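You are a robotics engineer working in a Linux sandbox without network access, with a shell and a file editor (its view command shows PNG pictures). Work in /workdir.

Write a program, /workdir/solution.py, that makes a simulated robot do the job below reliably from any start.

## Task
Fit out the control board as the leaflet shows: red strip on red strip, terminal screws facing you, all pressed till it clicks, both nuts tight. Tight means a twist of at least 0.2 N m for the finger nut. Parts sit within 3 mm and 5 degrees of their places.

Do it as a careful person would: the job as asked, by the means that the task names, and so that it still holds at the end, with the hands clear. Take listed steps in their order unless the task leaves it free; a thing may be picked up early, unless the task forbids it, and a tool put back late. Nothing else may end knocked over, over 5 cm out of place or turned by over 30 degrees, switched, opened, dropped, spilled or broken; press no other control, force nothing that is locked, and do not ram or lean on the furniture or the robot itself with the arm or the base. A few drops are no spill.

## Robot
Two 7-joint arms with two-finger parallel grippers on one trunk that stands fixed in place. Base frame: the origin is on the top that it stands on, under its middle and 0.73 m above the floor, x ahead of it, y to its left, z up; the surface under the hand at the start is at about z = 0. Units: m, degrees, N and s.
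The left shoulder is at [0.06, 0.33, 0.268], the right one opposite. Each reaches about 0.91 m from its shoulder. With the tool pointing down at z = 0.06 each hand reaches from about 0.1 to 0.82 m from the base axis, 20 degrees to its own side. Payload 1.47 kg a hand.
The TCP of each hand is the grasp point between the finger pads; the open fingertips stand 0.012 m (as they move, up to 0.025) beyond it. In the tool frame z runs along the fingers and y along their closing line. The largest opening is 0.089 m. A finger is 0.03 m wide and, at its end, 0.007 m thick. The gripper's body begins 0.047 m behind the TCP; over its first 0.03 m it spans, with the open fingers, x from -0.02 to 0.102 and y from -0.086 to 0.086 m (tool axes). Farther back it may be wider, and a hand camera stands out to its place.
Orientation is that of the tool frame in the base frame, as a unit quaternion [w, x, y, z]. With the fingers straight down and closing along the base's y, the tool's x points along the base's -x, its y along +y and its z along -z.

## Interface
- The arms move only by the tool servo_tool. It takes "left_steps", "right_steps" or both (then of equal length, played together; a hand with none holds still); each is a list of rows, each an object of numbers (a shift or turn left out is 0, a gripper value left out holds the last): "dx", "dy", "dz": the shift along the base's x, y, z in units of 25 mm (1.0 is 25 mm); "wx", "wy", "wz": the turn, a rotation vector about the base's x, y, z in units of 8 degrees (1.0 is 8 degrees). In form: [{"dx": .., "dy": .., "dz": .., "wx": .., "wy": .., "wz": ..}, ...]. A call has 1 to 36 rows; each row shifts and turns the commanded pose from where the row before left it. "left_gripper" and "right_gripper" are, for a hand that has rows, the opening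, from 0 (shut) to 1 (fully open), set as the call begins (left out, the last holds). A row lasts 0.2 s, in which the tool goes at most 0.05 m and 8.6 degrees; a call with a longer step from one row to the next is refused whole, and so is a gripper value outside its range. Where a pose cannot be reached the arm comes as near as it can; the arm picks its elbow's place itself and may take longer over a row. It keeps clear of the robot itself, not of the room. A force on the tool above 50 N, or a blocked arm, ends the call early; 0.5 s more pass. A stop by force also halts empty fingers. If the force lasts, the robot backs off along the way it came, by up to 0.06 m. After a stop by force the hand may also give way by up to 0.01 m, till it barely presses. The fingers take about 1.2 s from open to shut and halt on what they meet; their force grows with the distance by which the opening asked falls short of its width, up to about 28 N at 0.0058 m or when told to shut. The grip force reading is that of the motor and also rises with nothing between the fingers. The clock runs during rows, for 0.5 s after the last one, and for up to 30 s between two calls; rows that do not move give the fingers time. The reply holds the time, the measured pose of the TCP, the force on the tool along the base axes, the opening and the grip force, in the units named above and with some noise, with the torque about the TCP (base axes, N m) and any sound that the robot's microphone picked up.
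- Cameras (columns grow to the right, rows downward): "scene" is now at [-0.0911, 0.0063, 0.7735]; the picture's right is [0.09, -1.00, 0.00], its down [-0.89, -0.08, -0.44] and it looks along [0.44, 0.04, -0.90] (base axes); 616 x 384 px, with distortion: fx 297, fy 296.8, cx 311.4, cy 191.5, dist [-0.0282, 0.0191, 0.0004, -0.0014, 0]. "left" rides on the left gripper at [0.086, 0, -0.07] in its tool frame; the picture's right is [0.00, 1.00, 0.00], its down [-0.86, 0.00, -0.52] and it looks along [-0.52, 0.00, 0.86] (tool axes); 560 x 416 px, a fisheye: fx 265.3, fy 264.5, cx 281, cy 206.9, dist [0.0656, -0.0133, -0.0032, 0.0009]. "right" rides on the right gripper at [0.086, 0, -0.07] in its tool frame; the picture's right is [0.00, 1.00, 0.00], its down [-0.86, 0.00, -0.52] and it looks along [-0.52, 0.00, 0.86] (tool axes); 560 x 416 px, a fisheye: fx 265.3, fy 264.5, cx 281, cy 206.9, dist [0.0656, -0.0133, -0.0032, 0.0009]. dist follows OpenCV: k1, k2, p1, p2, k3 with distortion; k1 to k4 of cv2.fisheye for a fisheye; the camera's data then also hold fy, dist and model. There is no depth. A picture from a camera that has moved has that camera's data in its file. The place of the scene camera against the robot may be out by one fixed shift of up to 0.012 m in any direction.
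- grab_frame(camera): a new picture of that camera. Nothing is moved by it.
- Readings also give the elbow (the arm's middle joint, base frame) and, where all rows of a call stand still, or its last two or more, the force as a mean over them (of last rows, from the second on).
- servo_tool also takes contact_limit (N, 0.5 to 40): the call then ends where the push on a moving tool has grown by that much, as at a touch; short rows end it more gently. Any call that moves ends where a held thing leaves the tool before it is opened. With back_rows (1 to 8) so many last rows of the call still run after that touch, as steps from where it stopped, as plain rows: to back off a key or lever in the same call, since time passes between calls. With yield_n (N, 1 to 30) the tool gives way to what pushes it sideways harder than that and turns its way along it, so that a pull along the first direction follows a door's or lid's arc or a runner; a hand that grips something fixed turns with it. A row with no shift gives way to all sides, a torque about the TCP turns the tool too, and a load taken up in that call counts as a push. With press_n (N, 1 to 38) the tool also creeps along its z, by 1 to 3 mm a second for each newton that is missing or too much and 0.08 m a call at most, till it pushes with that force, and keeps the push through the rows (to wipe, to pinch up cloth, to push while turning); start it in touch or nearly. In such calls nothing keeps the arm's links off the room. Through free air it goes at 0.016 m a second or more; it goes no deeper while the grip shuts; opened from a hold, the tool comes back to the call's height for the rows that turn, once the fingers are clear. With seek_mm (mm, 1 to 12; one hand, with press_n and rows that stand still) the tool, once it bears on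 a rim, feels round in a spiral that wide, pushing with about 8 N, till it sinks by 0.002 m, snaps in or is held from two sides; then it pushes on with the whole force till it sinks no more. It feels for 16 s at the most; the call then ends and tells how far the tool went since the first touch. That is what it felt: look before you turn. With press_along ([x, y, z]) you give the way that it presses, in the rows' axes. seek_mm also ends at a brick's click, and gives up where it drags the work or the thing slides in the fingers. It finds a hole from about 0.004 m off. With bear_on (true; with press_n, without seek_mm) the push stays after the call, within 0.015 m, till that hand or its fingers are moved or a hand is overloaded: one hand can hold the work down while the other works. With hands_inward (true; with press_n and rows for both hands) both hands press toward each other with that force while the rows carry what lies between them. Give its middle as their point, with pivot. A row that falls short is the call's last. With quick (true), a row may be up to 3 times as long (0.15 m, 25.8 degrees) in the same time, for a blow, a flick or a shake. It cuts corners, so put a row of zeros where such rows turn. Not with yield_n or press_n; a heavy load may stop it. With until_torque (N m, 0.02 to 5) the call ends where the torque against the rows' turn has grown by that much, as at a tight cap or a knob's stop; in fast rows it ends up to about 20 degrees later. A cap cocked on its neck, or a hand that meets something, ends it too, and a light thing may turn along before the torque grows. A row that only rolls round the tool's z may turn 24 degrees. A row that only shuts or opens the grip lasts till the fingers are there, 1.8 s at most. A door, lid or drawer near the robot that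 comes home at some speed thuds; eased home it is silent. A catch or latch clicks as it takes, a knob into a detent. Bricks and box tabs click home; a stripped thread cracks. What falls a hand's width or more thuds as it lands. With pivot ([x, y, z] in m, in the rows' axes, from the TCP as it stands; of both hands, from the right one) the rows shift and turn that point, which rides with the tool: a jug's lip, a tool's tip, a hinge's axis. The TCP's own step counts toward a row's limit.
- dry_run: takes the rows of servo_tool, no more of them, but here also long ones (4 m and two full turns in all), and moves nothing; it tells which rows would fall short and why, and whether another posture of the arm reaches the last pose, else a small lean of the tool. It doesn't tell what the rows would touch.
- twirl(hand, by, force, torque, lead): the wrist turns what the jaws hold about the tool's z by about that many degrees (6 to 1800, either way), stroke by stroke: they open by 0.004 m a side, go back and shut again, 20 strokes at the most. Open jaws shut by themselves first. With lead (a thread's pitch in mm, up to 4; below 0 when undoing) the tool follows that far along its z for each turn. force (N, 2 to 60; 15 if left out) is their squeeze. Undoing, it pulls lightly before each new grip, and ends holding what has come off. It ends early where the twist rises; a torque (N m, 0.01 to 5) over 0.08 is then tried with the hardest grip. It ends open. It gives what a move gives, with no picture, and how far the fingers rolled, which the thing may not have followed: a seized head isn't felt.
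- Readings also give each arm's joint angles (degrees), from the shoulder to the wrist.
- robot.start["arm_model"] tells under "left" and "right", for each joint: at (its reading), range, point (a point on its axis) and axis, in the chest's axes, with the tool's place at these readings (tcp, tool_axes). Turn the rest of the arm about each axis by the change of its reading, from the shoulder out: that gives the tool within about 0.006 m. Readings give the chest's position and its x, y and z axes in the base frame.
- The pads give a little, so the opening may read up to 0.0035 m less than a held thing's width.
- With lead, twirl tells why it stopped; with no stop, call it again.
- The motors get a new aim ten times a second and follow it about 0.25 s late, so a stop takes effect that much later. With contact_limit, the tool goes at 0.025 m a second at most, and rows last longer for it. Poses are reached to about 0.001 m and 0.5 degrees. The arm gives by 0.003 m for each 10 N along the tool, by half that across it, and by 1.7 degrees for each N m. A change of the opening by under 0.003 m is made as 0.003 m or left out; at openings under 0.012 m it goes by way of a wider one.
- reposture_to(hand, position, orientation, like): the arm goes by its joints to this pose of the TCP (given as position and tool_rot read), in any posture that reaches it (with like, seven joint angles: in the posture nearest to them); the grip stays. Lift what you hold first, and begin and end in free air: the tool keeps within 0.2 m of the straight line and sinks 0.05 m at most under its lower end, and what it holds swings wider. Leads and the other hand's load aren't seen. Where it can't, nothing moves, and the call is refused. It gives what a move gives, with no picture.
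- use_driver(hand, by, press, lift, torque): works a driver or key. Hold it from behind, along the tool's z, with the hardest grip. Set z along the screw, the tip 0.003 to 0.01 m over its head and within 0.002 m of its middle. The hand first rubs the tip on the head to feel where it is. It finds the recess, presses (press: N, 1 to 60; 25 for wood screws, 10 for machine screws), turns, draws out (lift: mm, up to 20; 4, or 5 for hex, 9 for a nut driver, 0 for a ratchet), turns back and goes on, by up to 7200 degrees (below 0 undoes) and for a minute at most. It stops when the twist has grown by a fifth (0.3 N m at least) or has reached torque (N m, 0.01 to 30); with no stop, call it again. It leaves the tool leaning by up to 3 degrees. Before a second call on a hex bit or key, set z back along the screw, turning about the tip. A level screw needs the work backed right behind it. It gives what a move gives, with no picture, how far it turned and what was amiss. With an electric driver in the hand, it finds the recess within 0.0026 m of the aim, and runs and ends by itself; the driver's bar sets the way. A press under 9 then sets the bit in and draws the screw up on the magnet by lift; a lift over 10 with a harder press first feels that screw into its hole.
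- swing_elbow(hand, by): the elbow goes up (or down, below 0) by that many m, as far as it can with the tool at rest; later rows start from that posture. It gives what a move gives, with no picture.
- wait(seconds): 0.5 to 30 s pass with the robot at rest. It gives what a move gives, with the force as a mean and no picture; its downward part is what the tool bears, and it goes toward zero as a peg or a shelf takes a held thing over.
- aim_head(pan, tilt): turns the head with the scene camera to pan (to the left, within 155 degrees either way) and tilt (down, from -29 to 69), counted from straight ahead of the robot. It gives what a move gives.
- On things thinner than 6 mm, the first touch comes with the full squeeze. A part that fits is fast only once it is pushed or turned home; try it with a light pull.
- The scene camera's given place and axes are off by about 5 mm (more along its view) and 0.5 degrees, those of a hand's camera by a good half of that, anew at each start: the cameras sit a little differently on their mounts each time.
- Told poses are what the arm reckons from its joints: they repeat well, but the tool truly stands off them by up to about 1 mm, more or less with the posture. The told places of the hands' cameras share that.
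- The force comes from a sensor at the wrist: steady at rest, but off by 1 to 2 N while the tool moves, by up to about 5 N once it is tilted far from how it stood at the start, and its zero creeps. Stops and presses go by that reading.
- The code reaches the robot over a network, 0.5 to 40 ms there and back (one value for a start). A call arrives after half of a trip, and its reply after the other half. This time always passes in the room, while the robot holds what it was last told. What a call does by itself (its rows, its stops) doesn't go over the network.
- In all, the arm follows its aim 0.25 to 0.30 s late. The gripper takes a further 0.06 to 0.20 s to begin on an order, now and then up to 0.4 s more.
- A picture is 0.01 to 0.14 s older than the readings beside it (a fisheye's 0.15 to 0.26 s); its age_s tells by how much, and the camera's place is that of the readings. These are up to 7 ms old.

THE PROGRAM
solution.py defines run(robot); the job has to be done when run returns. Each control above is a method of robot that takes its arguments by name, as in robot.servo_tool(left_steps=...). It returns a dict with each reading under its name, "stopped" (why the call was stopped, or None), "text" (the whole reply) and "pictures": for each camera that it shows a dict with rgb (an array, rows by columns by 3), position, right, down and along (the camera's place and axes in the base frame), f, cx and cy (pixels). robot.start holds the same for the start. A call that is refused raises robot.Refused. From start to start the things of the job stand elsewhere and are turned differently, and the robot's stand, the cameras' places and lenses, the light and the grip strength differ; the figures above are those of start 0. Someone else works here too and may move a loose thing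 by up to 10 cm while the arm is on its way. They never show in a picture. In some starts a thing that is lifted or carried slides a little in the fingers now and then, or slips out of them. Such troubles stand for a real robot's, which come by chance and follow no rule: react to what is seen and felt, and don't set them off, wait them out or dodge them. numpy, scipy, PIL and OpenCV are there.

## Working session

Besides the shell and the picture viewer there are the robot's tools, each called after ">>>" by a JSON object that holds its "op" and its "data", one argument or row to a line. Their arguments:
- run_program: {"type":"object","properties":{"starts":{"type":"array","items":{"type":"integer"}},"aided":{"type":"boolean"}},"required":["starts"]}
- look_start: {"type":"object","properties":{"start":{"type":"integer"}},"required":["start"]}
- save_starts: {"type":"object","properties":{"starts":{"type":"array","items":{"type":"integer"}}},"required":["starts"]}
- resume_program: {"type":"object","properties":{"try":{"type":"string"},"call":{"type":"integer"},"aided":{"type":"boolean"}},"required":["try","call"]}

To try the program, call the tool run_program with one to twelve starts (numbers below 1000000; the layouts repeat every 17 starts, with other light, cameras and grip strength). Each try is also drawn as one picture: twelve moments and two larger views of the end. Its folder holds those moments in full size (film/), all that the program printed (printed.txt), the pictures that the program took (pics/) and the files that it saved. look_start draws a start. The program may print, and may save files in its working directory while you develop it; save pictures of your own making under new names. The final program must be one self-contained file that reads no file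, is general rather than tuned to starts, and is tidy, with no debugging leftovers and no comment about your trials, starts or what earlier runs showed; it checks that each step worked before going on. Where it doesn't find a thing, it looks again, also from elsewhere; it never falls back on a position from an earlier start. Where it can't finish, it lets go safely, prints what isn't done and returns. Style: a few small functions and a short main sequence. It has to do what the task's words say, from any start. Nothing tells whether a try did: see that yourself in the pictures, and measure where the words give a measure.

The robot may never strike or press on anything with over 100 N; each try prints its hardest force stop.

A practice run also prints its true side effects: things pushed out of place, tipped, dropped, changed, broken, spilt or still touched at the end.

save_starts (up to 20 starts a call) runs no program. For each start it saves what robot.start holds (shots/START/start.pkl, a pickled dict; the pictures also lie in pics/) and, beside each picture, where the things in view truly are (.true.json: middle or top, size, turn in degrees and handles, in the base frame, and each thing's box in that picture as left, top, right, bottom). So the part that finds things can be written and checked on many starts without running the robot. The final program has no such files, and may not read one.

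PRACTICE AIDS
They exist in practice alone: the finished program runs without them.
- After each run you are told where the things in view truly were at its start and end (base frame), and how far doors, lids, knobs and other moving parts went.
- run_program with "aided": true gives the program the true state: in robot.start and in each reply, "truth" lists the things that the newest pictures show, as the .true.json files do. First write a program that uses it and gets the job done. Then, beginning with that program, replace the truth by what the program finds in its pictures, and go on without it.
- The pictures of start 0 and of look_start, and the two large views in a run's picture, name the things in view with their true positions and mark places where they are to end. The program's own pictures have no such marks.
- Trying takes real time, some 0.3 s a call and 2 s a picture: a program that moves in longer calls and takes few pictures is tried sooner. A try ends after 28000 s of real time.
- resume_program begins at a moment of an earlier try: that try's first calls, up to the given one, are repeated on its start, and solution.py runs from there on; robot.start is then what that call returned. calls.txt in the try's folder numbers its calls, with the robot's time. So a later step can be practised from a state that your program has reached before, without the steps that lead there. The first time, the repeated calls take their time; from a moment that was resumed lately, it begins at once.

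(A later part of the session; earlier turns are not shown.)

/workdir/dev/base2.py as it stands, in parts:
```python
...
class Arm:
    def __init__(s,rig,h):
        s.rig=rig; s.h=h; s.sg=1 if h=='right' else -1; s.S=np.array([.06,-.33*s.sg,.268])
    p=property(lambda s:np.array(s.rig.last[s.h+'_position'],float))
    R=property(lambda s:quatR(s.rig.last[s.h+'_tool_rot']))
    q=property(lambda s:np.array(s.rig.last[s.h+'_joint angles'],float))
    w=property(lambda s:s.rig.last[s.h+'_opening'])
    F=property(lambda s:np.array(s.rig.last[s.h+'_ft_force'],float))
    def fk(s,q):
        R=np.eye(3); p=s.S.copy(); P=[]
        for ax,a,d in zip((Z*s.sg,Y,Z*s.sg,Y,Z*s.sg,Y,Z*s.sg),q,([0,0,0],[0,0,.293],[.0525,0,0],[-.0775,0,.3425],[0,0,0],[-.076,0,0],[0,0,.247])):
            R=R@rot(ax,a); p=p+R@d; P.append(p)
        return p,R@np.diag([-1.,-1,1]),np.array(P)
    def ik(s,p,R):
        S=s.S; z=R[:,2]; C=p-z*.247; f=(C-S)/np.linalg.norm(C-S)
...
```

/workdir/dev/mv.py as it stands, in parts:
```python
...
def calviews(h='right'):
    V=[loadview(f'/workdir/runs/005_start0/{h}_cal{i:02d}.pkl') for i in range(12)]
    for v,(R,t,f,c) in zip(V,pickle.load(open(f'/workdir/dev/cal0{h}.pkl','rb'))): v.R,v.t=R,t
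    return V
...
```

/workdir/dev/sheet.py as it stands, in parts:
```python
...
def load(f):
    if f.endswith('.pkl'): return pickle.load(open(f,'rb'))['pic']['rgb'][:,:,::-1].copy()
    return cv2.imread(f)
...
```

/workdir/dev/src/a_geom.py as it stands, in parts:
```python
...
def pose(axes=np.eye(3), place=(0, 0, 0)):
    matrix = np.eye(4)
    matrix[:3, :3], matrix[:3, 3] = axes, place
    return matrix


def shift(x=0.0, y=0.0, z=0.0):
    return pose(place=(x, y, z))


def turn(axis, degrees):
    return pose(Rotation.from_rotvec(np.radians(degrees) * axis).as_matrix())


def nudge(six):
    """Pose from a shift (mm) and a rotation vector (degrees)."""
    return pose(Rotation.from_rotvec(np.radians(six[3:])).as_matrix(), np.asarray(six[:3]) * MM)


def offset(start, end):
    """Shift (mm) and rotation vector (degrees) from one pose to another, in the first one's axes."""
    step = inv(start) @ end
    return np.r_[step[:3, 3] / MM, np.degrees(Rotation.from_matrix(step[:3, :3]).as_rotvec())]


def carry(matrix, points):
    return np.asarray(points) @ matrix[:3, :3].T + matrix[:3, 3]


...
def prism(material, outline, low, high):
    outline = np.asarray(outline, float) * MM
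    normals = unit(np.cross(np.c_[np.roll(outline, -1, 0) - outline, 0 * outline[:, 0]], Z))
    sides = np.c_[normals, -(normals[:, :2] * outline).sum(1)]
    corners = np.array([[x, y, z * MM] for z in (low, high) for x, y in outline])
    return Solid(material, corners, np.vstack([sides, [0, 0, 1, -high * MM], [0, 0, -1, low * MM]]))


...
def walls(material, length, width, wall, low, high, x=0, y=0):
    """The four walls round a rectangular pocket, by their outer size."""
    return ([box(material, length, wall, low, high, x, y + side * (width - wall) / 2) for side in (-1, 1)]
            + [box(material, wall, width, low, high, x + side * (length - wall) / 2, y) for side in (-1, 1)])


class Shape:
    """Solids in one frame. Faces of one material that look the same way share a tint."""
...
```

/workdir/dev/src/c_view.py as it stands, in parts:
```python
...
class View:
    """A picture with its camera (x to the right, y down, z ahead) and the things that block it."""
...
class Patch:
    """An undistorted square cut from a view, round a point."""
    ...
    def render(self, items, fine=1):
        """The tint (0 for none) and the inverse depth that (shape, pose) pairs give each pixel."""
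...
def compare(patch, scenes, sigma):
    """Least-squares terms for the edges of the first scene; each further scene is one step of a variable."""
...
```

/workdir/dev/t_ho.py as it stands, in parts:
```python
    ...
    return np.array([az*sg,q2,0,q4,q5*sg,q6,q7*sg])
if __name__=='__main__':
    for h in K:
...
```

View /workdir/v/a.png

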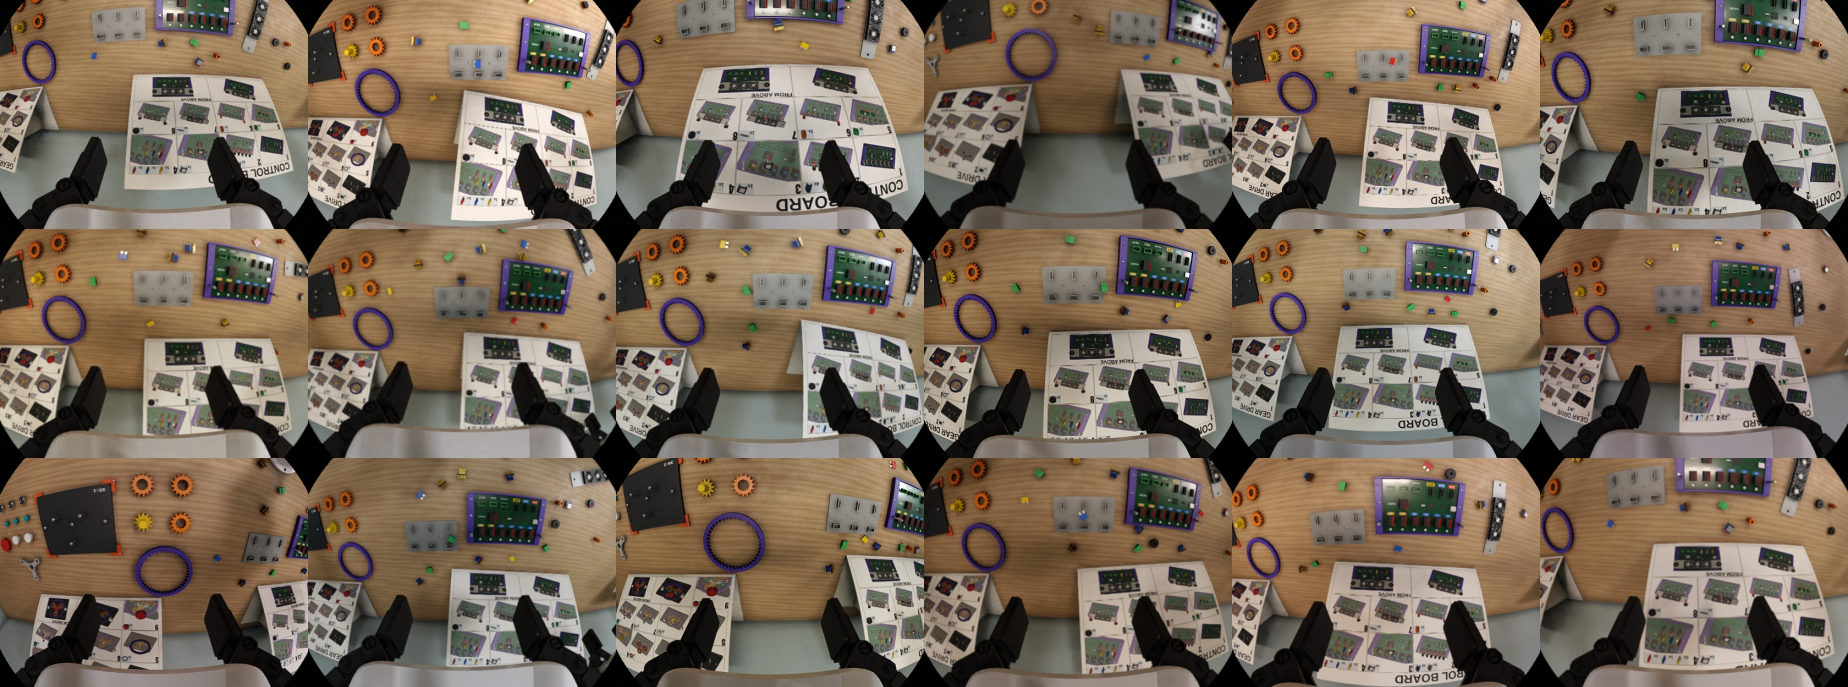

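```bash
cd /workdir/dev; cat > h.py <<'EOF'
import pickle,time,glob,os,sys,json
for f in ('a_geom','b0_const','c_view'): exec(open(f'/workdir/dev/src/{f}.py').read())
np.set_printoptions(precision=2,suppress=True,linewidth=200)
MOUNT=pose(np.c_[[0,1,0],[-.8558,0,-.5173],[-.5173,0,.8558]],[.086,0,-.07]); MOUNT[:3,:3]=Rotation.from_matrix(MOUNT[:3,:3]).as_matrix()
def tip(w): return .012+math.sqrt(.055**2-(.035465-(.0888-w)/2)**2)-.042039
def loadv(f,h=None,corr=None):
    d=pickle.load(open(f,'rb')); pic=d['pic']; r=d['read']
    R=Rotation.from_matrix(np.c_[pic['right'],pic['down'],pic['along']]).as_matrix()
    if h is None: h=min(('left','right'),key=lambda h:abs(norm(np.array(r[h+'_position'])-pic['position'])-.111))
    tool=pose(R@MOUNT[:3,:3].T,r[h+'_position'])
    v=View(pic,tool@(np.eye(4) if corr is None else nudge(corr[h]))@MOUNT); v.tool=tool; v.h=h; v.read=r; v.truth=d.get('truth'); v.w=r[h+'_opening']; v.name=os.path.basename(f)[:-4]
    v.blockers=[(fingers(v.w),tool)]
    return v
def fingers(w,D=dict(t=7,s=14,l=20,wd=30)):
    e=tip(w)/MM; g=w/MM/2; S=[]
    for s in (-1,1):
        S+=[box('black',D['wd'],D['t'],e-50,e,0,s*(g+D['t']/2)),box('black',D['wd']-8,D['s'],e-50,e-D['l'],0,s*(g+D['s']/2)),box('black',26,40,-50,e-38,0,s*(g+23))]
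    return Shape(S)
def patch(v,p,r,most=300,hide=True):
    P=Patch(v,np.array(p,float),r,most); P.hidden=np.zeros((P.size,P.size),bool)
    if hide: P.hidden=cv2.dilate((P.render(v.blockers)[0]>0).astype(np.uint8),np.ones((7,7)))>0
    return P
def overlay(P,items,scale=4,edges=True):
    im=np.clip(cv2.resize(P.rgb,None,fx=scale,fy=scale,interpolation=cv2.INTER_CUBIC),0,255); im=(255*(im/255)**.75).astype(np.uint8)[:,:,::-1].copy()
    if edges:
        t=P.render(items,scale)[0]; e=(t!=np.roll(t,1,0))|(t!=np.roll(t,1,1)); im[e]=(im[e]*.35+np.array([255,255,0])*.65)
    return im
def tile(ims,out,cols,size=None):
    size=size or max(i.shape[0] for i in ims); ims=[cv2.resize(i,(size,size),interpolation=cv2.INTER_AREA if i.shape[0]>size else cv2.INTER_LINEAR) for i in ims]
    while len(ims)%cols: ims.append(ims[0]*0)
    cv2.imwrite('/workdir/v/'+out,np.vstack([np.hstack(ims[i:i+cols]) for i in range(0,len(ims),cols)]))
EOF
cat > f_board.py <<'EOF'
exec(open('/workdir/dev/h.py').read())
D=dict(FL=136,FW=206,FH=12.5,PL=124,PW=170,PZ=10.6,SZ=18.6,dx=34,dp=28,dl=22.5,sw=4.8,wall=1.3,rx=-6,ry=-42,fx=-35,fy=45,fp=25.7,fl=21,fw=7.5,fwall=2,FZ=18.6,tx=-39.5,ty=-42,tp=28,tl=11.5,tw=18.5,twall=1.7,TZ=18.6,sx=34,sy=94,sh=55,cx=53,cz=17.3,lx=17,flx=-54,ux=-2,uy=77,uz=15.6)
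if os.path.exists('board.json'): D.update(json.load(open('board.json')))
def board(d):
    globals().update(d)
    S=[box('purple',FL,(FW-PW)/2,0,FH,0,s*(FW+PW)/4) for s in (-1,1)]+[box('purple',(FL-PL)/2,FW,0,FH,s*(FL+PL)/4,0) for s in (-1,1)]+[box('pcb',PL,PW,PZ-2,PZ)]
    def socket(x,y,row):
        return walls('red',dl,sw,wall,PZ,SZ,x,y+row)+walls('black',dl,sw,wall,PZ,SZ,x,y-row)+[box('black',dl,2*row-sw,PZ,SZ,x,y)]
    for i in range(6):
        y=(2.5-i)*dp; S+=socket(dx,y,6.35)+[rod('metal',6.3,cz-.3,cz,cx,y,8),box('blue' if i<4 else 'gold',7,16,PZ,PZ+.1,lx,y)]
    S+=socket(rx,ry,8.89)
    for i,m in enumerate(('red','blue','yellow')):
        S+=walls('black',fl,fw,fwall,PZ,FZ,fx,fy+(1-i)*fp)+[box(m,9,19,PZ,PZ+.1,flx,fy+(1-i)*fp)]+walls('green',tl,tw,twall,PZ,TZ,tx,ty+(1-i)*tp)
    S+=[rod('stud',6,FH,sh,sx,s*sy,8) for s in (-1,1)]+[box('metal',14,14,PZ,uz,ux,uy)]
    return Shape(S)
if __name__=='__main__':
    V=[loadv(f'/workdir/runs/005_start0/{h}_cal{i:02d}.pkl',h) for h in ('left','right') for i in (0,1,2,3,4,5,6,7,8,9,10)]+[loadv(f'/workdir/runs/007_start0/stud_{a}.pkl','left') for a in (-120,-40,40,120)]
    B=[shift(.34,.07,0)]*len(V)
    if os.path.exists('boardposes.pkl'): B=pickle.load(open('boardposes.pkl','rb'))
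    P=[patch(v,[.34,.07,.015],.125,380) for v in V[:22]]+[patch(v,[.365,.14,.03],.05,300) for v in V[22:]]
    S=board(D); t=time.time()
    for i,p in enumerate(P):
        pv=B[i]@shift(0,0,.018)
        x,g=fit([p],lambda x,p:[(S,pv@nudge(x)@shift(0,0,-.018))],[.5,.5,1,.5,.5,.4],[5,5,5,1,1,3],(4,2.5,1.5,1,.7) if len(sys.argv)<2 else (1.5,.8,.8)); B[i]=pv@nudge(x)@shift(0,0,-.018)
        print(V[i].name,offset(shift(.34,.07,0),B[i]),round(g),round(time.time()-t,1))
    pickle.dump(B,open('boardposes.pkl','wb'))
    tile([overlay(P[i],[(S,B[i])],3) for i in (1,6,19,25)],'a.png',2,900)
EOF
python f_board.py
```

```text
left_cal00 [-1.77 -0.09  2.5   0.15  0.51  0.26] 18064 2.0
left_cal01 [-1.    0.34  2.26  0.28  0.93  0.2 ] 22487 4.5
left_cal02 [-1.39 -0.04  2.11  0.07  0.28  0.28] 21032 6.9
left_cal03 [-1.89  0.03  1.46  0.5   0.03  0.4 ] 17456 8.7
left_cal04 [-1.51  0.4   1.25  0.01  0.26  0.13] 18871 10.9
left_cal05 [-1.42 -1.57  1.98 -0.43 -0.1   0.06] 15345 12.5
left_cal06 [ 0.17 -0.93  1.78 -0.18  0.55  0.24] 22314 14.8
left_cal07 [-0.18 -2.6   1.73  0.23  0.2   0.35] 16057 16.3
left_cal08 [ 1.11 -0.87  2.12 -0.54  0.33  0.23] 18397 18.2
left_cal09 [0.98 0.39 1.83 0.1  0.48 0.28] 15546 20.3
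left_cal10 [ 0.63  1.1   2.01 -0.11  0.11  0.25] 19356 22.7
right_cal00 [-1.65  1.64  0.82  0.13  1.5   0.06] 13533 24.7
right_cal01 [-1.01  1.9  -0.34 -0.43  0.94 -0.04] 17878 27.1
right_cal02 [-1.32  1.26 -0.25  0.51  1.23  0.35] 16313 29.5
right_cal03 [-1.56  0.83 -0.36  0.83  0.79  0.48] 13518 31.2
right_cal04 [-1.58  1.85 -0.2  -0.5   0.81 -0.17] 11118 33.5
right_cal05 [ 0.73  2.06 -0.49 -0.74  0.28 -0.42] 16860 36.1
right_cal06 [ 2.38  0.86 -0.9  -0.29 -0.12 -0.06] 15573 38.7
right_cal07 [ 2.25 -0.09  0.52  0.49  0.01  0.36] 10186 41.3
right_cal08 [ 2.55 -1.21 -0.42  0.13 -0.77 -0.  ] 14447 43.7
right_cal09 [ 1.37 -2.25 -0.53  0.33 -0.26 -0.19] 11913 45.7
right_cal10 [-0.92 -2.79 -1.4  -0.03  0.56 -0.17] 14827 47.4
stud_-120 [-0.77  0.38  3.02 -0.15  1.22 -0.36] 6805 47.8
stud_-40 [ 0.88  0.83  1.05  1.4   0.18 -0.45] 4882 48.3
stud_40 [ 1.04  1.35  0.21  0.57 -0.68 -0.17] 5229 48.8
stud_120 [ 0.45  2.31  0.76 -0.03 -0.73  0.11] 4618 49.3
```

View /workdir/v/a.png

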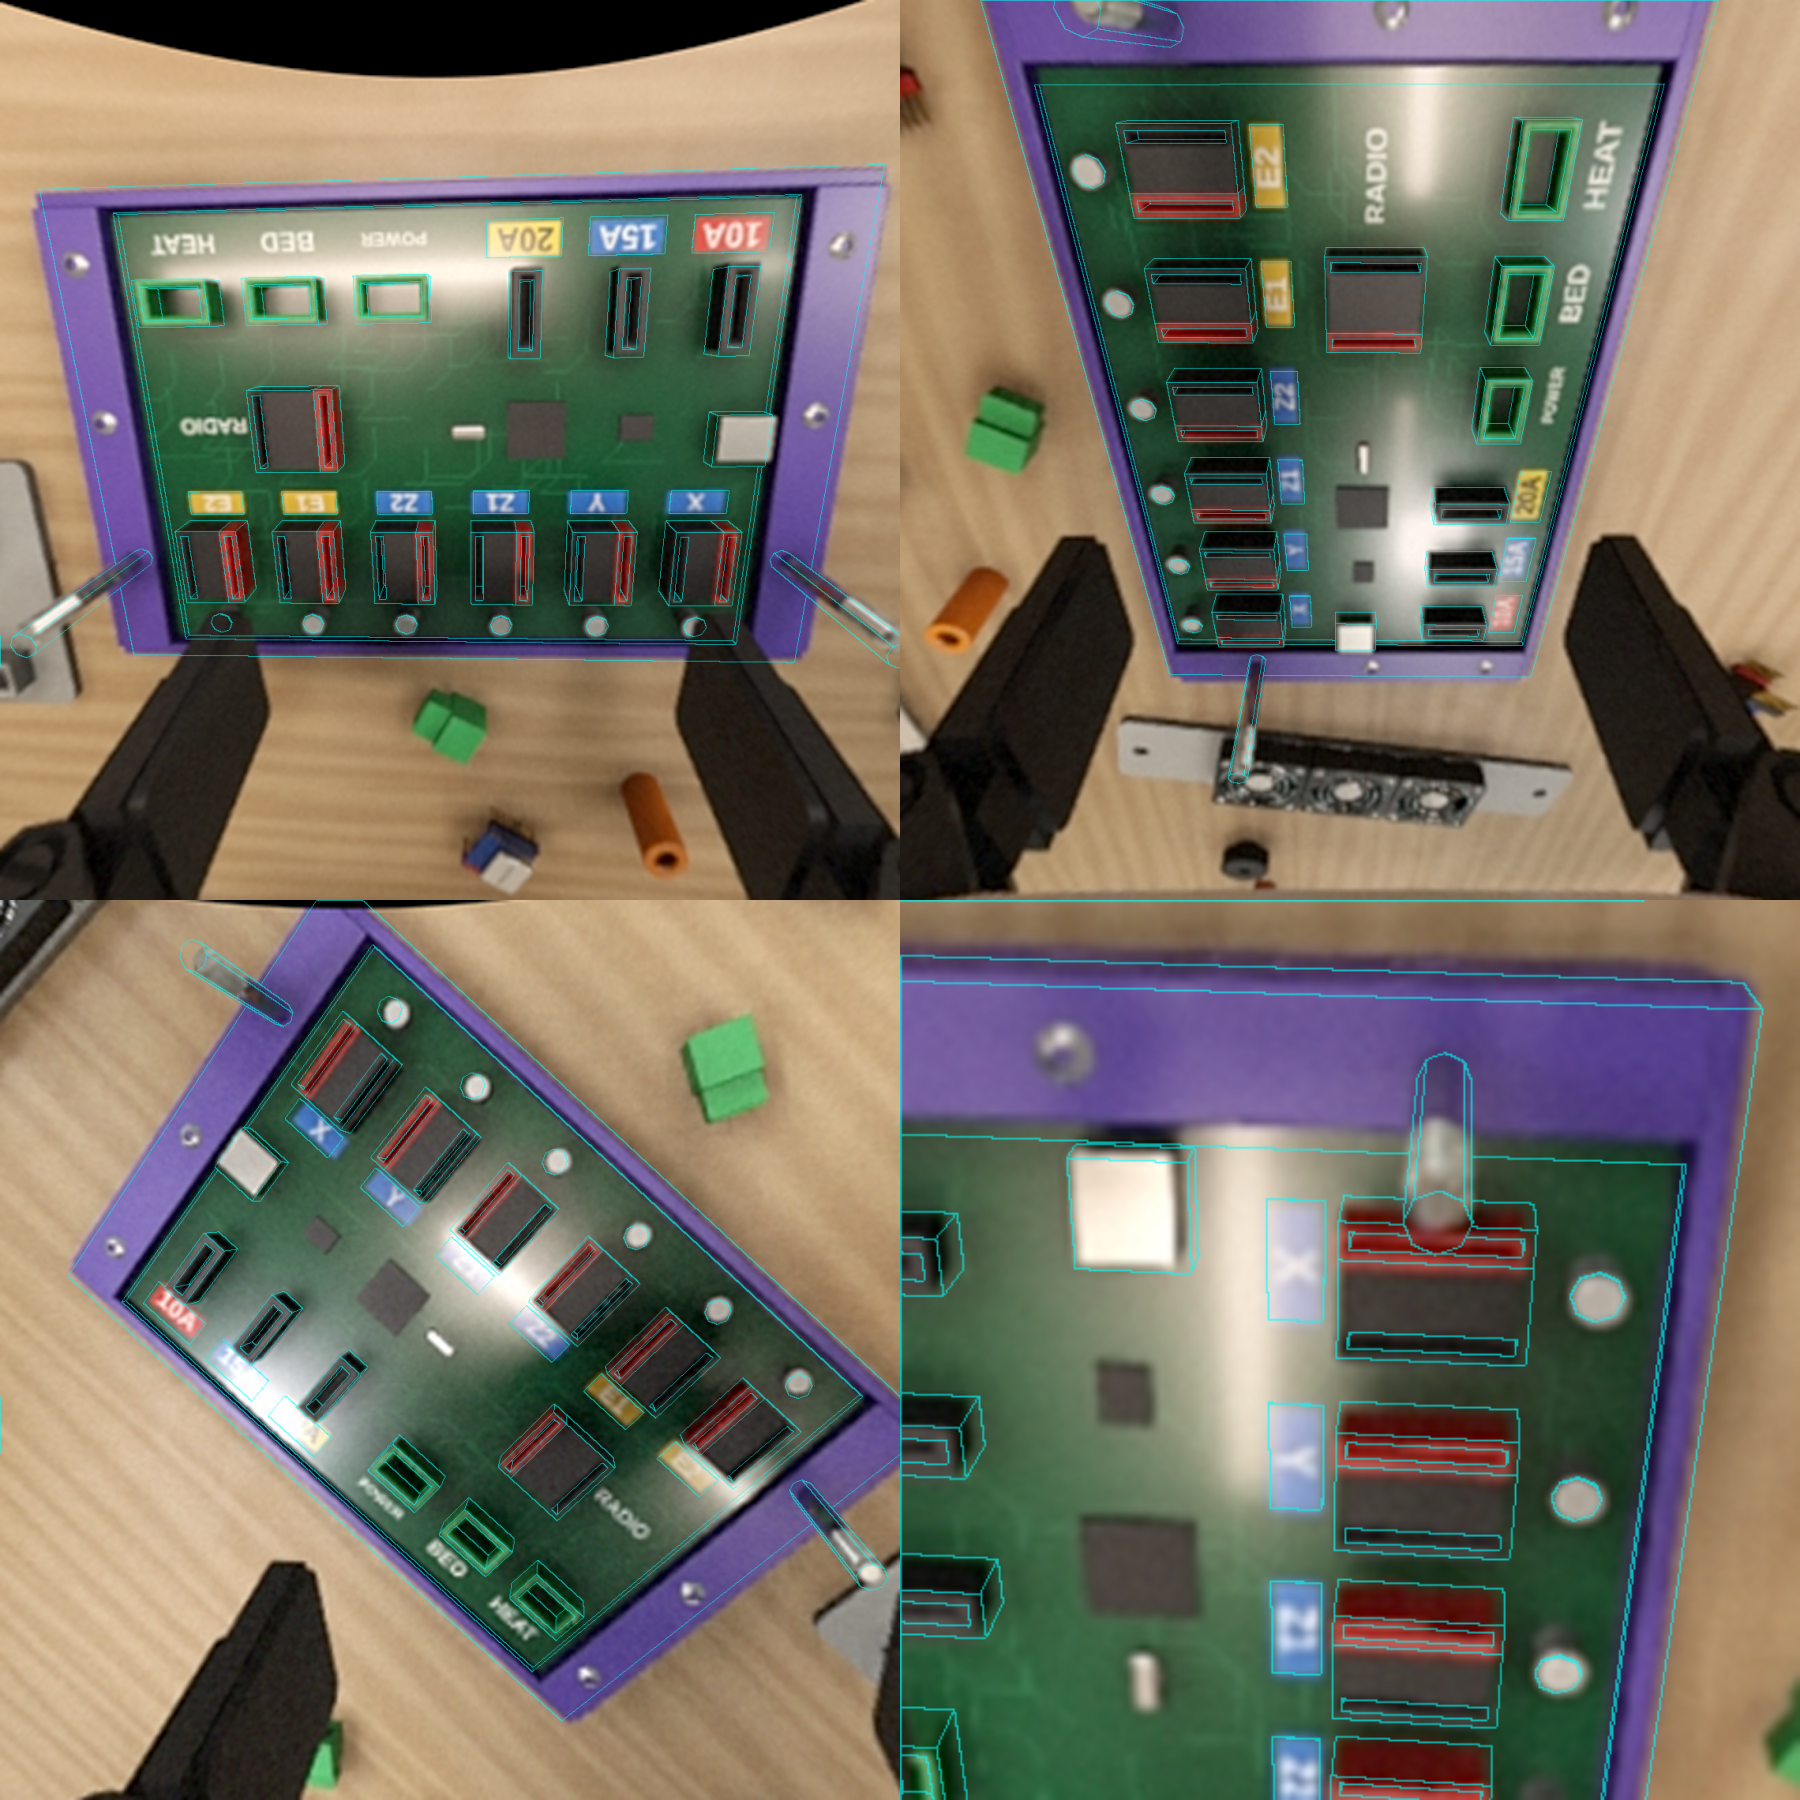

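```bash
cd /workdir/dev; python - <<'EOF'
s=open('f_board.py').read()
s=s.replace("D=dict(FL=136,FW=206,FH=12.5,PL=124,PW=170,","D=dict(BL=136,BW=206,BH=7,EH=12,lw=16,ll=7,flw=19,fll=9,ul=14,uw=13,cd=6.3,sd=6,sl=2,FL=130,FW=206,FH=15,PL=124,PW=173,")
a=s.index("    S=[box('purple'"); b=s.index("    def socket")
s=s[:a]+"    S=[box('purple',FL,(FW-PW)/2,BH,FH,0,s*(FW+PW)/4) for s in (-1,1)]+[box('purple',(FL-PL)/2,FW,BH,EH,s*(FL+PL)/4,0) for s in (-1,1)]+[box('pcb',PL,PW,PZ-2,PZ),box('purple',BL,BW,0,BH)]\n"+s[b:]
s=s.replace("rod('metal',6.3,","rod('metal',cd,").replace(",7,16,PZ",",ll,lw,PZ").replace("box(m,9,19,","box(m,fll,flw,").replace("box('metal',14,14,","box('metal',ul,uw,").replace("rod('stud',6,","rod('stud',sd,")
open('f_board.py','w').write(s)
EOF
cat > f_board2.py <<'EOF'
src=open('/workdir/dev/f_board.py').read(); exec(src[:src.index("if __name__")])
from multiprocessing import Pool
cv2.setNumThreads(1)
V=[loadv(f'/workdir/runs/005_start0/{h}_cal{i:02d}.pkl',h) for h in ('left','right') for i in (0,1,2,3,4,5,6,7,8,9,10)]+[loadv(f'/workdir/runs/007_start0/stud_{a}.pkl','left') for a in (-120,-40,40,120)]
B=pickle.load(open('boardposes.pkl','rb'))
P=[patch(v,[.34,.07,.015],.125,380) for v in V[:22]]+[patch(v,[.365,.14,.03],.05,300) for v in V[22:]]
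K=[k for k in D if k not in('dp','dx','PZ','sl')]; use=[0,2,4,5,6,8,10,12,14,18,20,22,23,24,25]
def one(a):
    i,D,Bi,sg,sign=a; S=board(D); pv=Bi@shift(0,0,.018); st=np.array([.5,.5,1,.5,.5,.4])*.6*sign
    sc=[[(S,Bi)]]+[[(S,pv@nudge(m)@shift(0,0,-.018))] for m in np.diag(st)]+[[(board({**D,k:D[k]+.4*sign}),Bi)] for k in K]
    H,g,gain=compare(P[i],sc,sg); H[:6,:6]+=np.diag((st/[5,5,5,.3,.3,3])**2); g[3:5]-=st[3:5]*offset(shift(.34,.07,0),Bi)[3:5]/.3**2
    return H,g,gain,st
for it,sg in enumerate(eval(sys.argv[1])):
    sign=(-1)**it
    with Pool(2) as p: R=p.map(one,[(i,D,B[i],sg,sign) for i in use])
    Hs=sum(H[6:,6:]-H[6:,:6]@np.linalg.solve(H[:6,:6],H[:6,6:]) for H,g,_,_ in R); gs=sum(g[6:]-H[6:,:6]@np.linalg.solve(H[:6,:6],g[:6]) for H,g,_,_ in R)
    d=np.linalg.solve(Hs+np.eye(len(K))*.1,gs)*1.3
    for k,x in zip(K,d): D[k]=round(D[k]+float(x)*.4*sign,2)
    for i,(H,g,_,st) in zip(use,R): B[i]=B[i]@shift(0,0,.018)@nudge(np.linalg.solve(H[:6,:6],g[:6]-H[:6,6:]@d)*st)@shift(0,0,-.018)
    print(round(sum(r[2] for r in R)),np.abs(d).max()*.4,flush=True)
print(D); json.dump(D,open('board.json','w')); pickle.dump(B,open('boardposes.pkl','wb')); S=board(D)
tile([overlay(P[i],[(S,B[i])],3) for i in (2,6,20,23)],'a.png',2,800)
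EOF
export OMP_NUM_THREADS=1 OPENBLAS_NUM_THREADS=1; time python f_board2.py "(2,2,1.5,1.5,1,1,.7,.7,.7,.7)"
```

```text
454222 1.7304113518040964
506197 1.3754957063182527
456609 1.4654295470800862
331197 0.9924311450623389
283834 0.43757982008036383
350779 0.3285615276636075
325671 0.3808315987664209
333625 1.1207615268944535
246797 0.42223059929160106
249954 0.11249776183824392
{'BL': 135.13, 'BW': 210.14, 'BH': 11.49, 'EH': 12.14, 'lw': 16.04, 'll': 6.53, 'flw': 18.24, 'fll': 8.56, 'ul': 11.97, 'uw': 14.14, 'cd': 6.65, 'sd': 5.23, 'sl': 2, 'FL': 132.63, 'FW': 210.58, 'FH': 14.23, 'PL': 125.44, 'PW': 176.23, 'PZ': 10.6, 'SZ': 18.13, 'dx': 34, 'dp': 28, 'dl': 21.82, 'sw': 4.51, 'wall': 1.39, 'rx': -5.87, 'ry': -41.94, 'fx': -35.8, 'fy': 45.56, 'fp': 25.93, 'fl': 21.48, 'fw': 7.75, 'fwall': 2.27, 'FZ': 18.77, 'tx': -39.73, 'ty': -41.9, 'tp': 27.84, 'tl': 11.19, 'tw': 18.14, 'twall': 1.83, 'TZ': 17.97, 'sx': 33.77, 'sy': 95.45, 'sh': 52.57, 'cx': 53.73, 'cz': 16.52, 'lx': 17.27, 'flx': -53.62, 'ux': -2.03, 'uy': 78.66, 'uz': 15.68}
real	3m4.389s
user	5m20.657s
sys	0m35.054s
```

View /workdir/v/a.png

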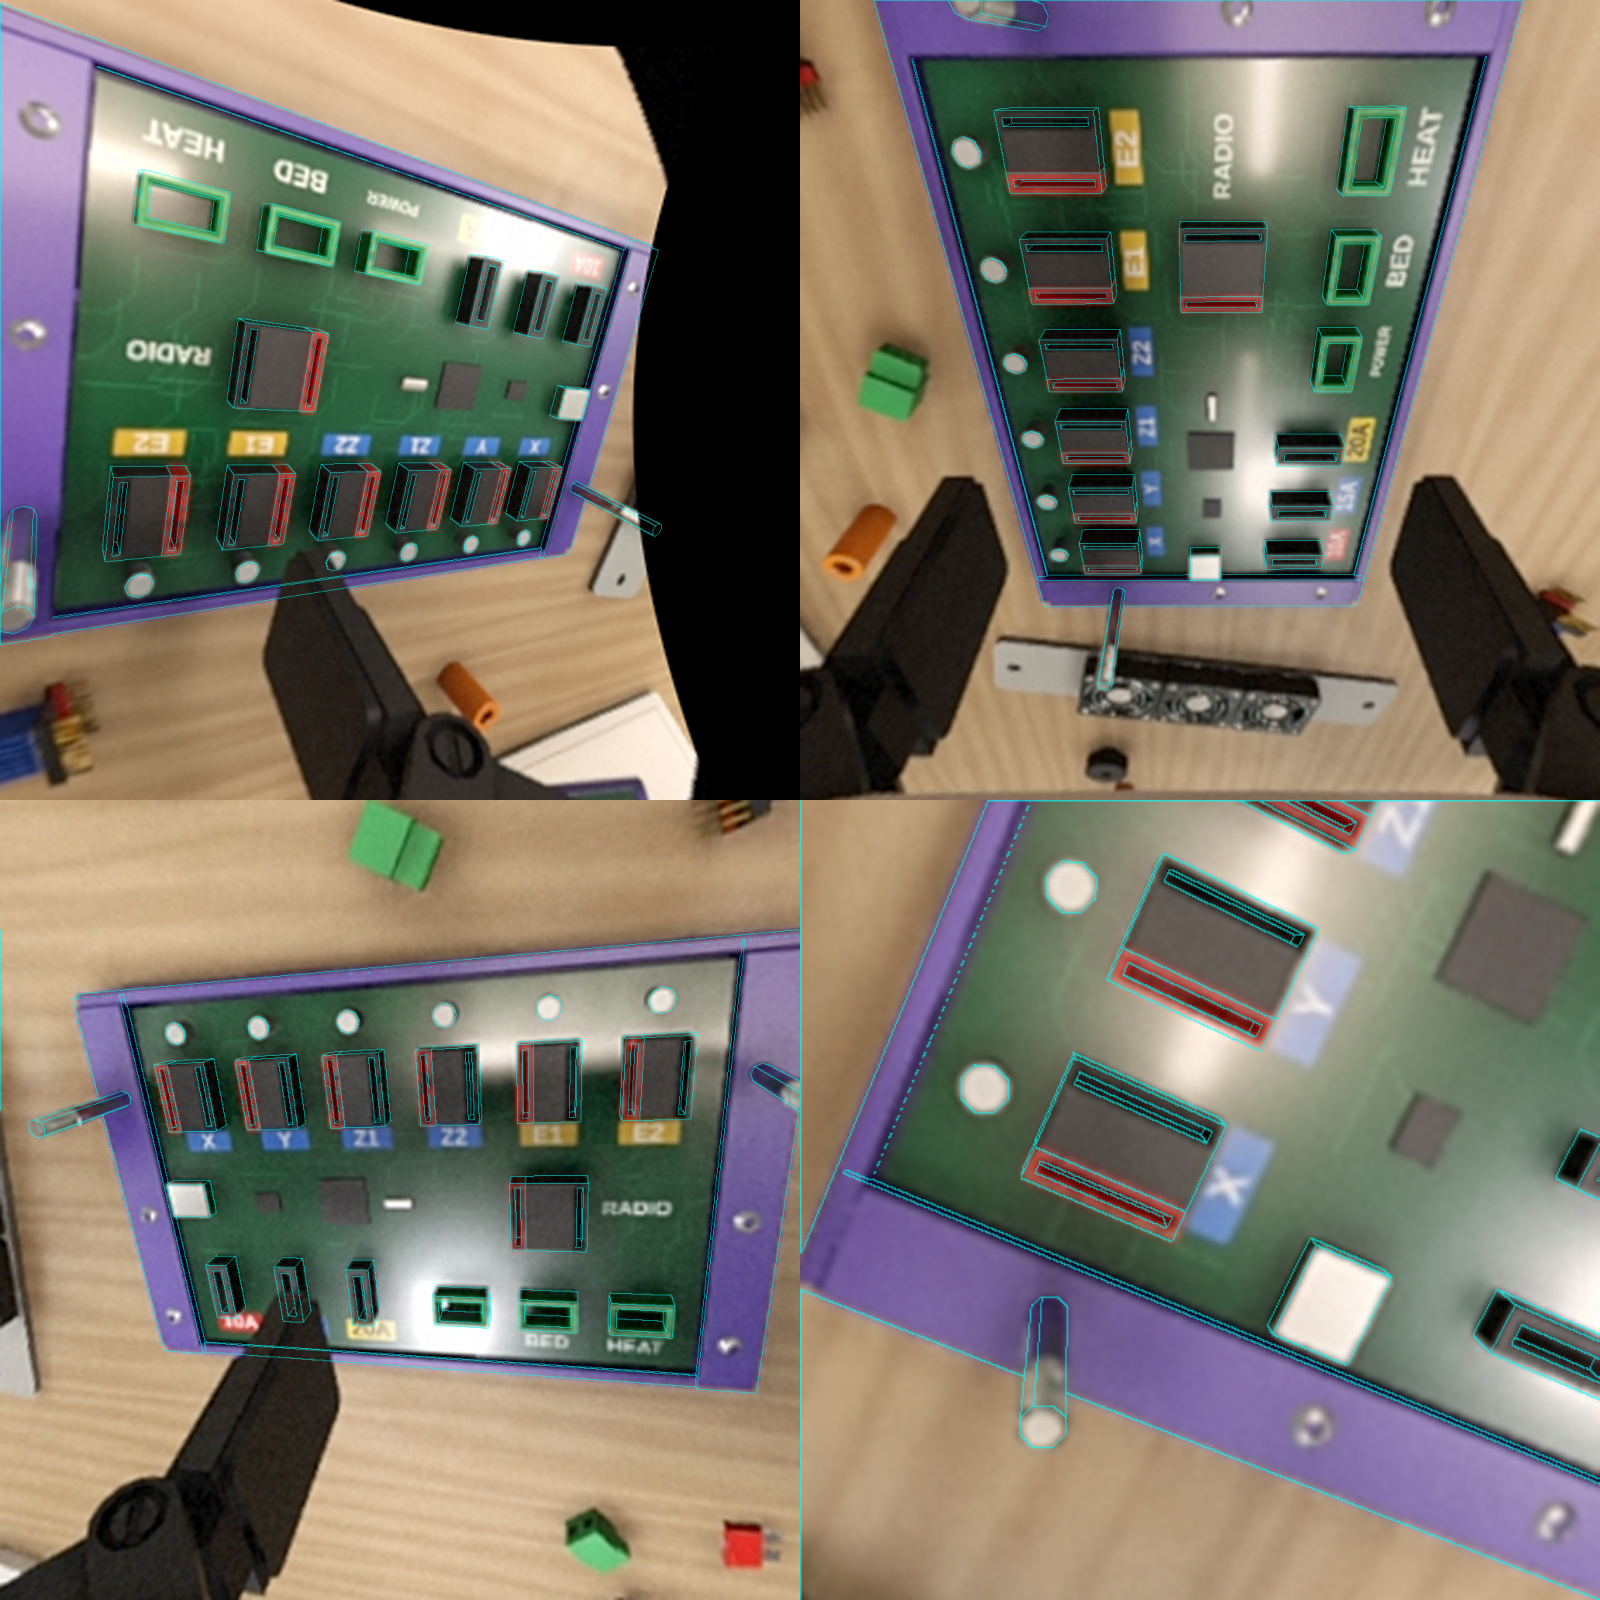

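```bash
cd /workdir/dev; python - <<'EOF'
import json
D=json.load(open('board.json')); D.update(BH=7,BL=136,FL=130,EH=12,FH=14.3); json.dump(D,open('board.json','w'))
s=open('f_board2.py').read().replace("('dp','dx','PZ','sl')","('dp','dx','PZ','sl','BH','lw','flw','ul','uw')"); open('f_board2.py','w').write(s)
EOF
export OMP_NUM_THREADS=1 OPENBLAS_NUM_THREADS=1; python f_board2.py "(1.5,1.5,1,1,.7,.7,.7,.7)" | tail -3
cat > f_parts.py <<'EOF'
exec(open('/workdir/dev/h.py').read())
cv2.setNumThreads(1)
import types
def module(d,row,pcb):
    S=[box(pcb,d.L,2*row-d.hw,d.ph+d.hh,d.top)]
    for s,m in ((1,'red'),(-1,'black')):
        S+=[box(m,d.L,d.hw,d.ph,d.top,0,s*row)]+[box('pin',.7,.7,0,d.top+.3,(i-3.5)*2.54,s*row) for i in range(8)]
    return S
def driver(d): return module(d,6.35,'black')+[box('blue',d.sl,d.sw,d.top,d.sb)]+[box('blue',d.ft,d.sw,d.sb,d.H,(i-2.5)/5*(d.sl-d.ft)) for i in range(6)]
def radio(d): return module(d,8.89,'blue')+[box('metal',d.sl,d.sw,d.top,d.H,d.sx)]
def fuse(d): return [box('yellow',d.L,d.T,d.bh,d.ch),box('yellow',d.CL,d.CT,d.ch,d.H)]+[box('metal',d.bw,.7,0,d.bh,s*d.bx) for s in (-1,1)]
def term(d): return [box('green',d.T,d.W,d.ph,d.H),box('green',d.pt,d.pw,0,d.ph,d.px)]+[box('black',d.hs,d.hs,d.H,d.H+.1,d.hx,s*d.hy) for s in (-1,1)]
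def pillar(d): return [rod('orange',d.D,0,d.H),rod('black',d.d,d.H,d.H+.1)]
def nut(d): return [rod('black',d.D,d.h,d.H),rod('black',d.nd,0,d.h),rod('hole',d.d,d.H,d.H+.1)]
def bridge(d):
    r=d.r; o=[(sx*(d.W/2-a),sy*(d.L/2-b)) for sx,sy,k in ((1,1,1),(-1,1,-1),(-1,-1,1),(1,-1,-1)) for a,b in ((0,r),(.3*r,.3*r),(r,0))[::k]]
    return [prism('grey',o,0,d.T)]+[rod('hole',d.d,d.T,d.T+.1,0,s*d.hy) for s in (-1,1)]+[s for i in (-1,0,1) for s in (box('black',d.F,d.F,d.T,d.H,0,i*d.fp),rod('white',d.hub,d.H,d.H+.4,0,i*d.fp))]
R7='/workdir/runs/007_start0/'
CORR={'left':np.zeros(6),'right':np.zeros(6)}
if os.path.exists('corr.pkl'): CORR=pickle.load(open('corr.pkl','rb'))
def lying(c,head,tilt,up,mid):  # head bearing; 'up' is the part axis that points up
    zz=np.array([math.cos(math.radians(head)),math.sin(math.radians(head)),0]); 
    A={'+y':np.c_[np.cross(Z,zz),Z,zz],'-y':np.c_[-np.cross(Z,zz),-Z,zz],'+x':np.c_[Z,np.cross(zz,Z),zz]}[up]
    return shift(*c)@turn(np.cross(Z,zz),tilt)@pose(A)@shift(0,0,-mid*MM)
o4=(-120,-40,40,120); o5=(-120,-60,0,60,120)
G={'driver':(driver,dict(L=20.3,hw=2.54,ph=6,hh=2.5,top=10.1,sl=13,sw=10,sb=13,ft=1.1,H=23),[([f'drv_{a}' for a in o5],lying((.23,-.149,.0075),114,12,'-y',11.5)),([f'drvup_{a}' for a in o4],shift(.302,-.2,0)@turn(Z,0))],('L',)),
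 'radio':(radio,dict(L=20.3,hw=2.54,ph=6,hh=2.5,top=10.1,sl=12,sw=13,sx=2,H=14),[([f'radio_{a}' for a in o4],shift(.492,.085,0)@turn(Z,147-90))],('ph','hh')),
 'fuse':(fuse,dict(L=18.4,T=3.8,bh=6.5,ch=17,CL=19.1,CT=5.1,H=19,bw=5.2,bx=4.65),[([f'fuse_{a}' for a in o5],lying((.219,-.092,.0022),50,-2,'+y',9.5))],()),
 'term':(term,dict(T=12.4,W=15.1,ph=8,H=21,pt=7.5,pw=14.2,px=0,hs=3.6,hx=0,hy=3.7),[([f'term_{a}' for a in o5],lying((.191,.008,.0062),42,0,'+x',10.5))],('T',)),
 'pillar':(pillar,dict(D=14,H=26,d=7),[([f'pillar_{a}' for a in o4],shift(.392,.396,0))],()),
 'nut':(nut,dict(D=24,h=4,H=14,nd=14,d=6.5),[([f'nut_{a}' for a in o4],shift(.385,.345,0))],()),
 'bridge':(bridge,dict(W=44,L=212,r=6,T=3,d=7.5,hy=96,F=40,fp=42,H=13.5,hub=13),[([f'bridge_{a}' for a in o4]+[f'bridgeA_{a}' for a in o4],shift(.341,.26,0)@turn(Z,-12+90))],('L',))}
if __name__=='__main__':
  ims=[]
  for name in sys.argv[1].split(','):
    fn,D,groups,fixed=G[name]; mk=lambda D:Shape(fn(types.SimpleNamespace(**D))); S=mk(D); PP=[];TT=[]
    for names,T in groups:
        V=[loadv(R7+n+'.pkl',corr=CORR) for n in names if os.path.exists(R7+n+'.pkl')]; c=carry(T,S.middle); P=[patch(v,c,S.radius+.008,330) for v in V]
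        mv=lambda T,x:shift(*c)@nudge(x)@shift(*-c)@T
        best=None
        for a in ((0,90,180,270) if name=='radio' or names[0].startswith('drvup') else (0,)):
            T1=mv(T,[0,0,0,0,0,a]); x,g=fit(P,lambda x,p:[(S,mv(T1,x))],[.4,.4,.4,1.5,1.5,1.5] if name!='bridge' else [.4,.4,.4,.3,.3,.3],[5,5,1,2,2,10],(6,4,4,2.5,2.5,1.5,1,.7))
            if best is None or g>best[1]: best=(x,g,mv(T1,x),a)
        print(name,best[3],best[0],round(best[1])); PP+=P; TT+=[best[2]]*len(P)
    K=[k for k in D if k not in fixed]; gi=np.cumsum([0]+[TT[i] is not TT[i-1] for i in range(1,len(TT))]); ng=gi.max()+1
    cs=[carry(T,S.middle) for T in TT]; memo={}
    def scene(x,p):
        i=PP.index(p); key=tuple(x[:len(K)])
        if key not in memo: memo[key]=mk({**D,**{k:D[k]+v for k,v in zip(K,key)}})
        return [(memo[key],shift(*cs[i])@nudge(x[len(K)+6*gi[i]:][:6])@shift(*-cs[i])@TT[i])]
    x,g=fit(PP,scene,[.3]*len(K)+([.4,.4,.4,1.5,1.5,1.5] if name!='bridge' else [.4,.4,.4,.3,.3,.3])*ng,[1.5]*len(K)+[2,2,.3,2,2,5]*ng,(1.5,1.5,1,1,.7,.7,.7,.7))
    print(name,{k:round(D[k]+v,2) for k,v in zip(K,x.tolist())},x[len(K):],round(g),flush=True)
    ims+=[overlay(p,scene(x,p),5 if name!='bridge' else 2) for p in (PP if len(PP)<6 else PP[::2])][:4]
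  tile(ims,sys.argv[2],4,420)
EOF
cat > f_cal.py <<'EOF'
src=open('/workdir/dev/f_board.py').read(); exec(src[:src.index("if __name__")])
S=board(D); C={}
for h in ('left','right'):
    V=[loadv(f'/workdir/runs/005_start0/{h}_cal{i:02d}.pkl',h) for i in (0,5,7,8,9,10,11)]
    P=[patch(v,[.34,.07,.015],.11,300) for v in V]
    bp=lambda x:shift(.34,.07,0)@nudge([x[0],x[1],0,0,0,x[2]])
    sc=lambda x,p:[(S,p.view.tool@inv(nudge(x[3:]))@inv(p.view.tool)@bp(x))]
    t=time.time(); x,g=fit(P,sc,[.5,.5,.4,.5,.5,.8,.3,.3,.3],[10,10,5,3,3,3,1,1,1],(3,2.1,1.5,1,.7)); print(h,x,g,time.time()-t); C[h]=x[3:]
    for p in P: 
        T=sc(x,p)[0][1]; y,g=fit([p],lambda y,p:[(S,T@nudge([y[0],y[1],y[2],0,0,y[3]]))],[.5,.5,1,.4],[5]*4,(1,.7)); print('  ',y)
pickle.dump(C,open('corr.pkl','wb'))
EOF
python f_cal.py
```

```text
344025 0.18939790205669538
346107 0.1618023239103903
{'BL': 137.74, 'BW': 210.72, 'BH': 7, 'EH': 12.73, 'lw': 16.04, 'll': 6.54, 'flw': 18.24, 'fll': 8.56, 'ul': 11.97, 'uw': 14.14, 'cd': 6.69, 'sd': 5.03, 'sl': 2, 'FL': 131.38, 'FW': 211.29, 'FH': 14.46, 'PL': 126.57, 'PW': 177.59, 'PZ': 10.6, 'SZ': 18.58, 'dx': 34, 'dp': 28, 'dl': 21.7, 'sw': 4.35, 'wall': 1.23, 'rx': -5.83, 'ry': -41.9, 'fx': -35.75, 'fy': 45.81, 'fp': 25.97, 'fl': 21.04, 'fw': 7.61, 'fwall': 2.19, 'FZ': 19.11, 'tx': -39.66, 'ty': -41.93, 'tp': 27.85, 'tl': 10.98, 'tw': 17.96, 'twall': 1.63, 'TZ': 18.82, 'sx': 33.86, 'sy': 95.67, 'sh': 53.01, 'cx': 53.82, 'cz': 16.79, 'lx': 17.38, 'flx': -53.6, 'ux': -2.07, 'uy': 78.87, 'uz': 16.1}
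left [ 0.08  0.33 -0.04 -1.    0.29  0.72  0.04 -0.15  0.37] 165414.5393685191 14.7452974319458
   [-0.09  0.06 -0.01  0.07]
   [-0.25 -0.23  0.48 -0.03]
   [ 0.   -0.15  0.06 -0.02]
   [ 0.09 -0.01  0.14  0.03]
   [-0.01  0.04  0.06 -0.02]
   [-0.01  0.02  0.01 -0.02]
   [ 0.13  0.06  0.21 -0.02]
right [-0.1  -0.33  0.24 -0.17 -0.87 -2.34  0.87 -0.06  0.06] 130919.47372086706 15.128637313842773
   [-0.1   0.21 -0.78  0.05]
   [ 0.03  0.22 -0.59 -0.1 ]
   [ 0.33  0.07 -0.19 -0.09]
   [ 0.04 -0.14 -0.26 -0.05]
   [ 0.07 -0.12  0.   -0.01]
   [-0.06 -0.15 -0.02 -0.01]
   [-0.21  0.03 -0.2  -0.06]
```

```bash
cd /workdir/dev; export OMP_NUM_THREADS=1 OPENBLAS_NUM_THREADS=1; (python f_parts.py driver,radio,fuse,term a.png > /tmp/p1.txt 2>&1 & python f_parts.py pillar,nut,bridge c.png > /tmp/p2.txt 2>&1; wait); cat /tmp/p1.txt /tmp/p2.txt; python -c "
import cv2,numpy as np
cv2.imwrite('../v/a.png',np.vstack([cv2.imread('../v/a.png'),cv2.imread('../v/c.png')])[::1])
a=cv2.imread('../v/a.png'); cv2.imwrite('../v/a.png',cv2.resize(a,None,fx=.7,fy=.7,interpolation=cv2.INTER_AREA))"
```

```text
driver 0 [-0.13 -0.09 -0.46  0.03  0.83 -0.74] 6587
driver 0 [ 0.08 -0.13  1.23  0.22  0.17 -0.39] 4747
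driver {'hw': 2.35, 'ph': 6.23, 'hh': 1.56, 'top': 10.35, 'sl': 14.13, 'sw': 10.11, 'sb': 12.38, 'ft': 1.26, 'H': 23.06} [ 0.08 -0.05  0.4   0.95  0.02  0.39  0.01 -0.04  0.07 -0.28  0.39 -0.32] 14561
radio 0 [-0.35  0.61  1.3   0.22 -2.01  0.18] 6248
radio {'L': 19.94, 'hw': 2.48, 'top': 10.3, 'sl': 13.31, 'sw': 12.84, 'sx': 2.22, 'H': 13.56} [-0.11  0.02 -0.03  0.18  0.11 -0.04] 7167
fuse 0 [-0.47 -0.11  1.07  0.43 -0.89 -0.16] 10617
fuse {'L': 18.19, 'T': 3.94, 'bh': 6.44, 'ch': 16.97, 'CL': 18.97, 'CT': 5.09, 'H': 18.87, 'bw': 4.99, 'bx': 4.62} [ 0.05  0.07  0.03 -0.06  0.31  0.14] 11056
term 0 [-0.09  0.61  1.22 -0.21 -0.24 -0.17] 7357
term {'W': 14.92, 'ph': 7.86, 'H': 20.51, 'pt': 6.54, 'pw': 14.09, 'px': 0.23, 'hs': 4.55, 'hx': -0.53, 'hy': 3.9} [ 0.22  0.21 -0.1   0.26  0.23  0.22] 7969
pillar 0 [-0.5   0.49  0.89  0.29 -0.16  1.11] 5280
pillar {'D': 13.92, 'H': 25.8, 'd': 6.89} [-0.02 -0.15  0.21 -0.59  0.05  1.03] 5312
nut 0 [ 2.08  0.62 -0.08  0.5  -1.    1.46] 161
nut {'D': 24.17, 'h': 3.79, 'H': 14.26, 'nd': 14.0, 'd': 6.77} [-0.12  0.2  -0.   -0.65 -0.37 -1.33] 168
bridge 0 [-0.32  0.69  0.84 -0.23 -0.39  0.24] 57453
bridge {'W': 43.9, 'r': 5.3, 'T': 3.78, 'd': 7.31, 'hy': 95.77, 'F': 40.32, 'fp': 40.83, 'H': 13.02, 'hub': 12.28} [ 0.07 -0.03  0.18  0.14  0.32  0.04] 73069
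```

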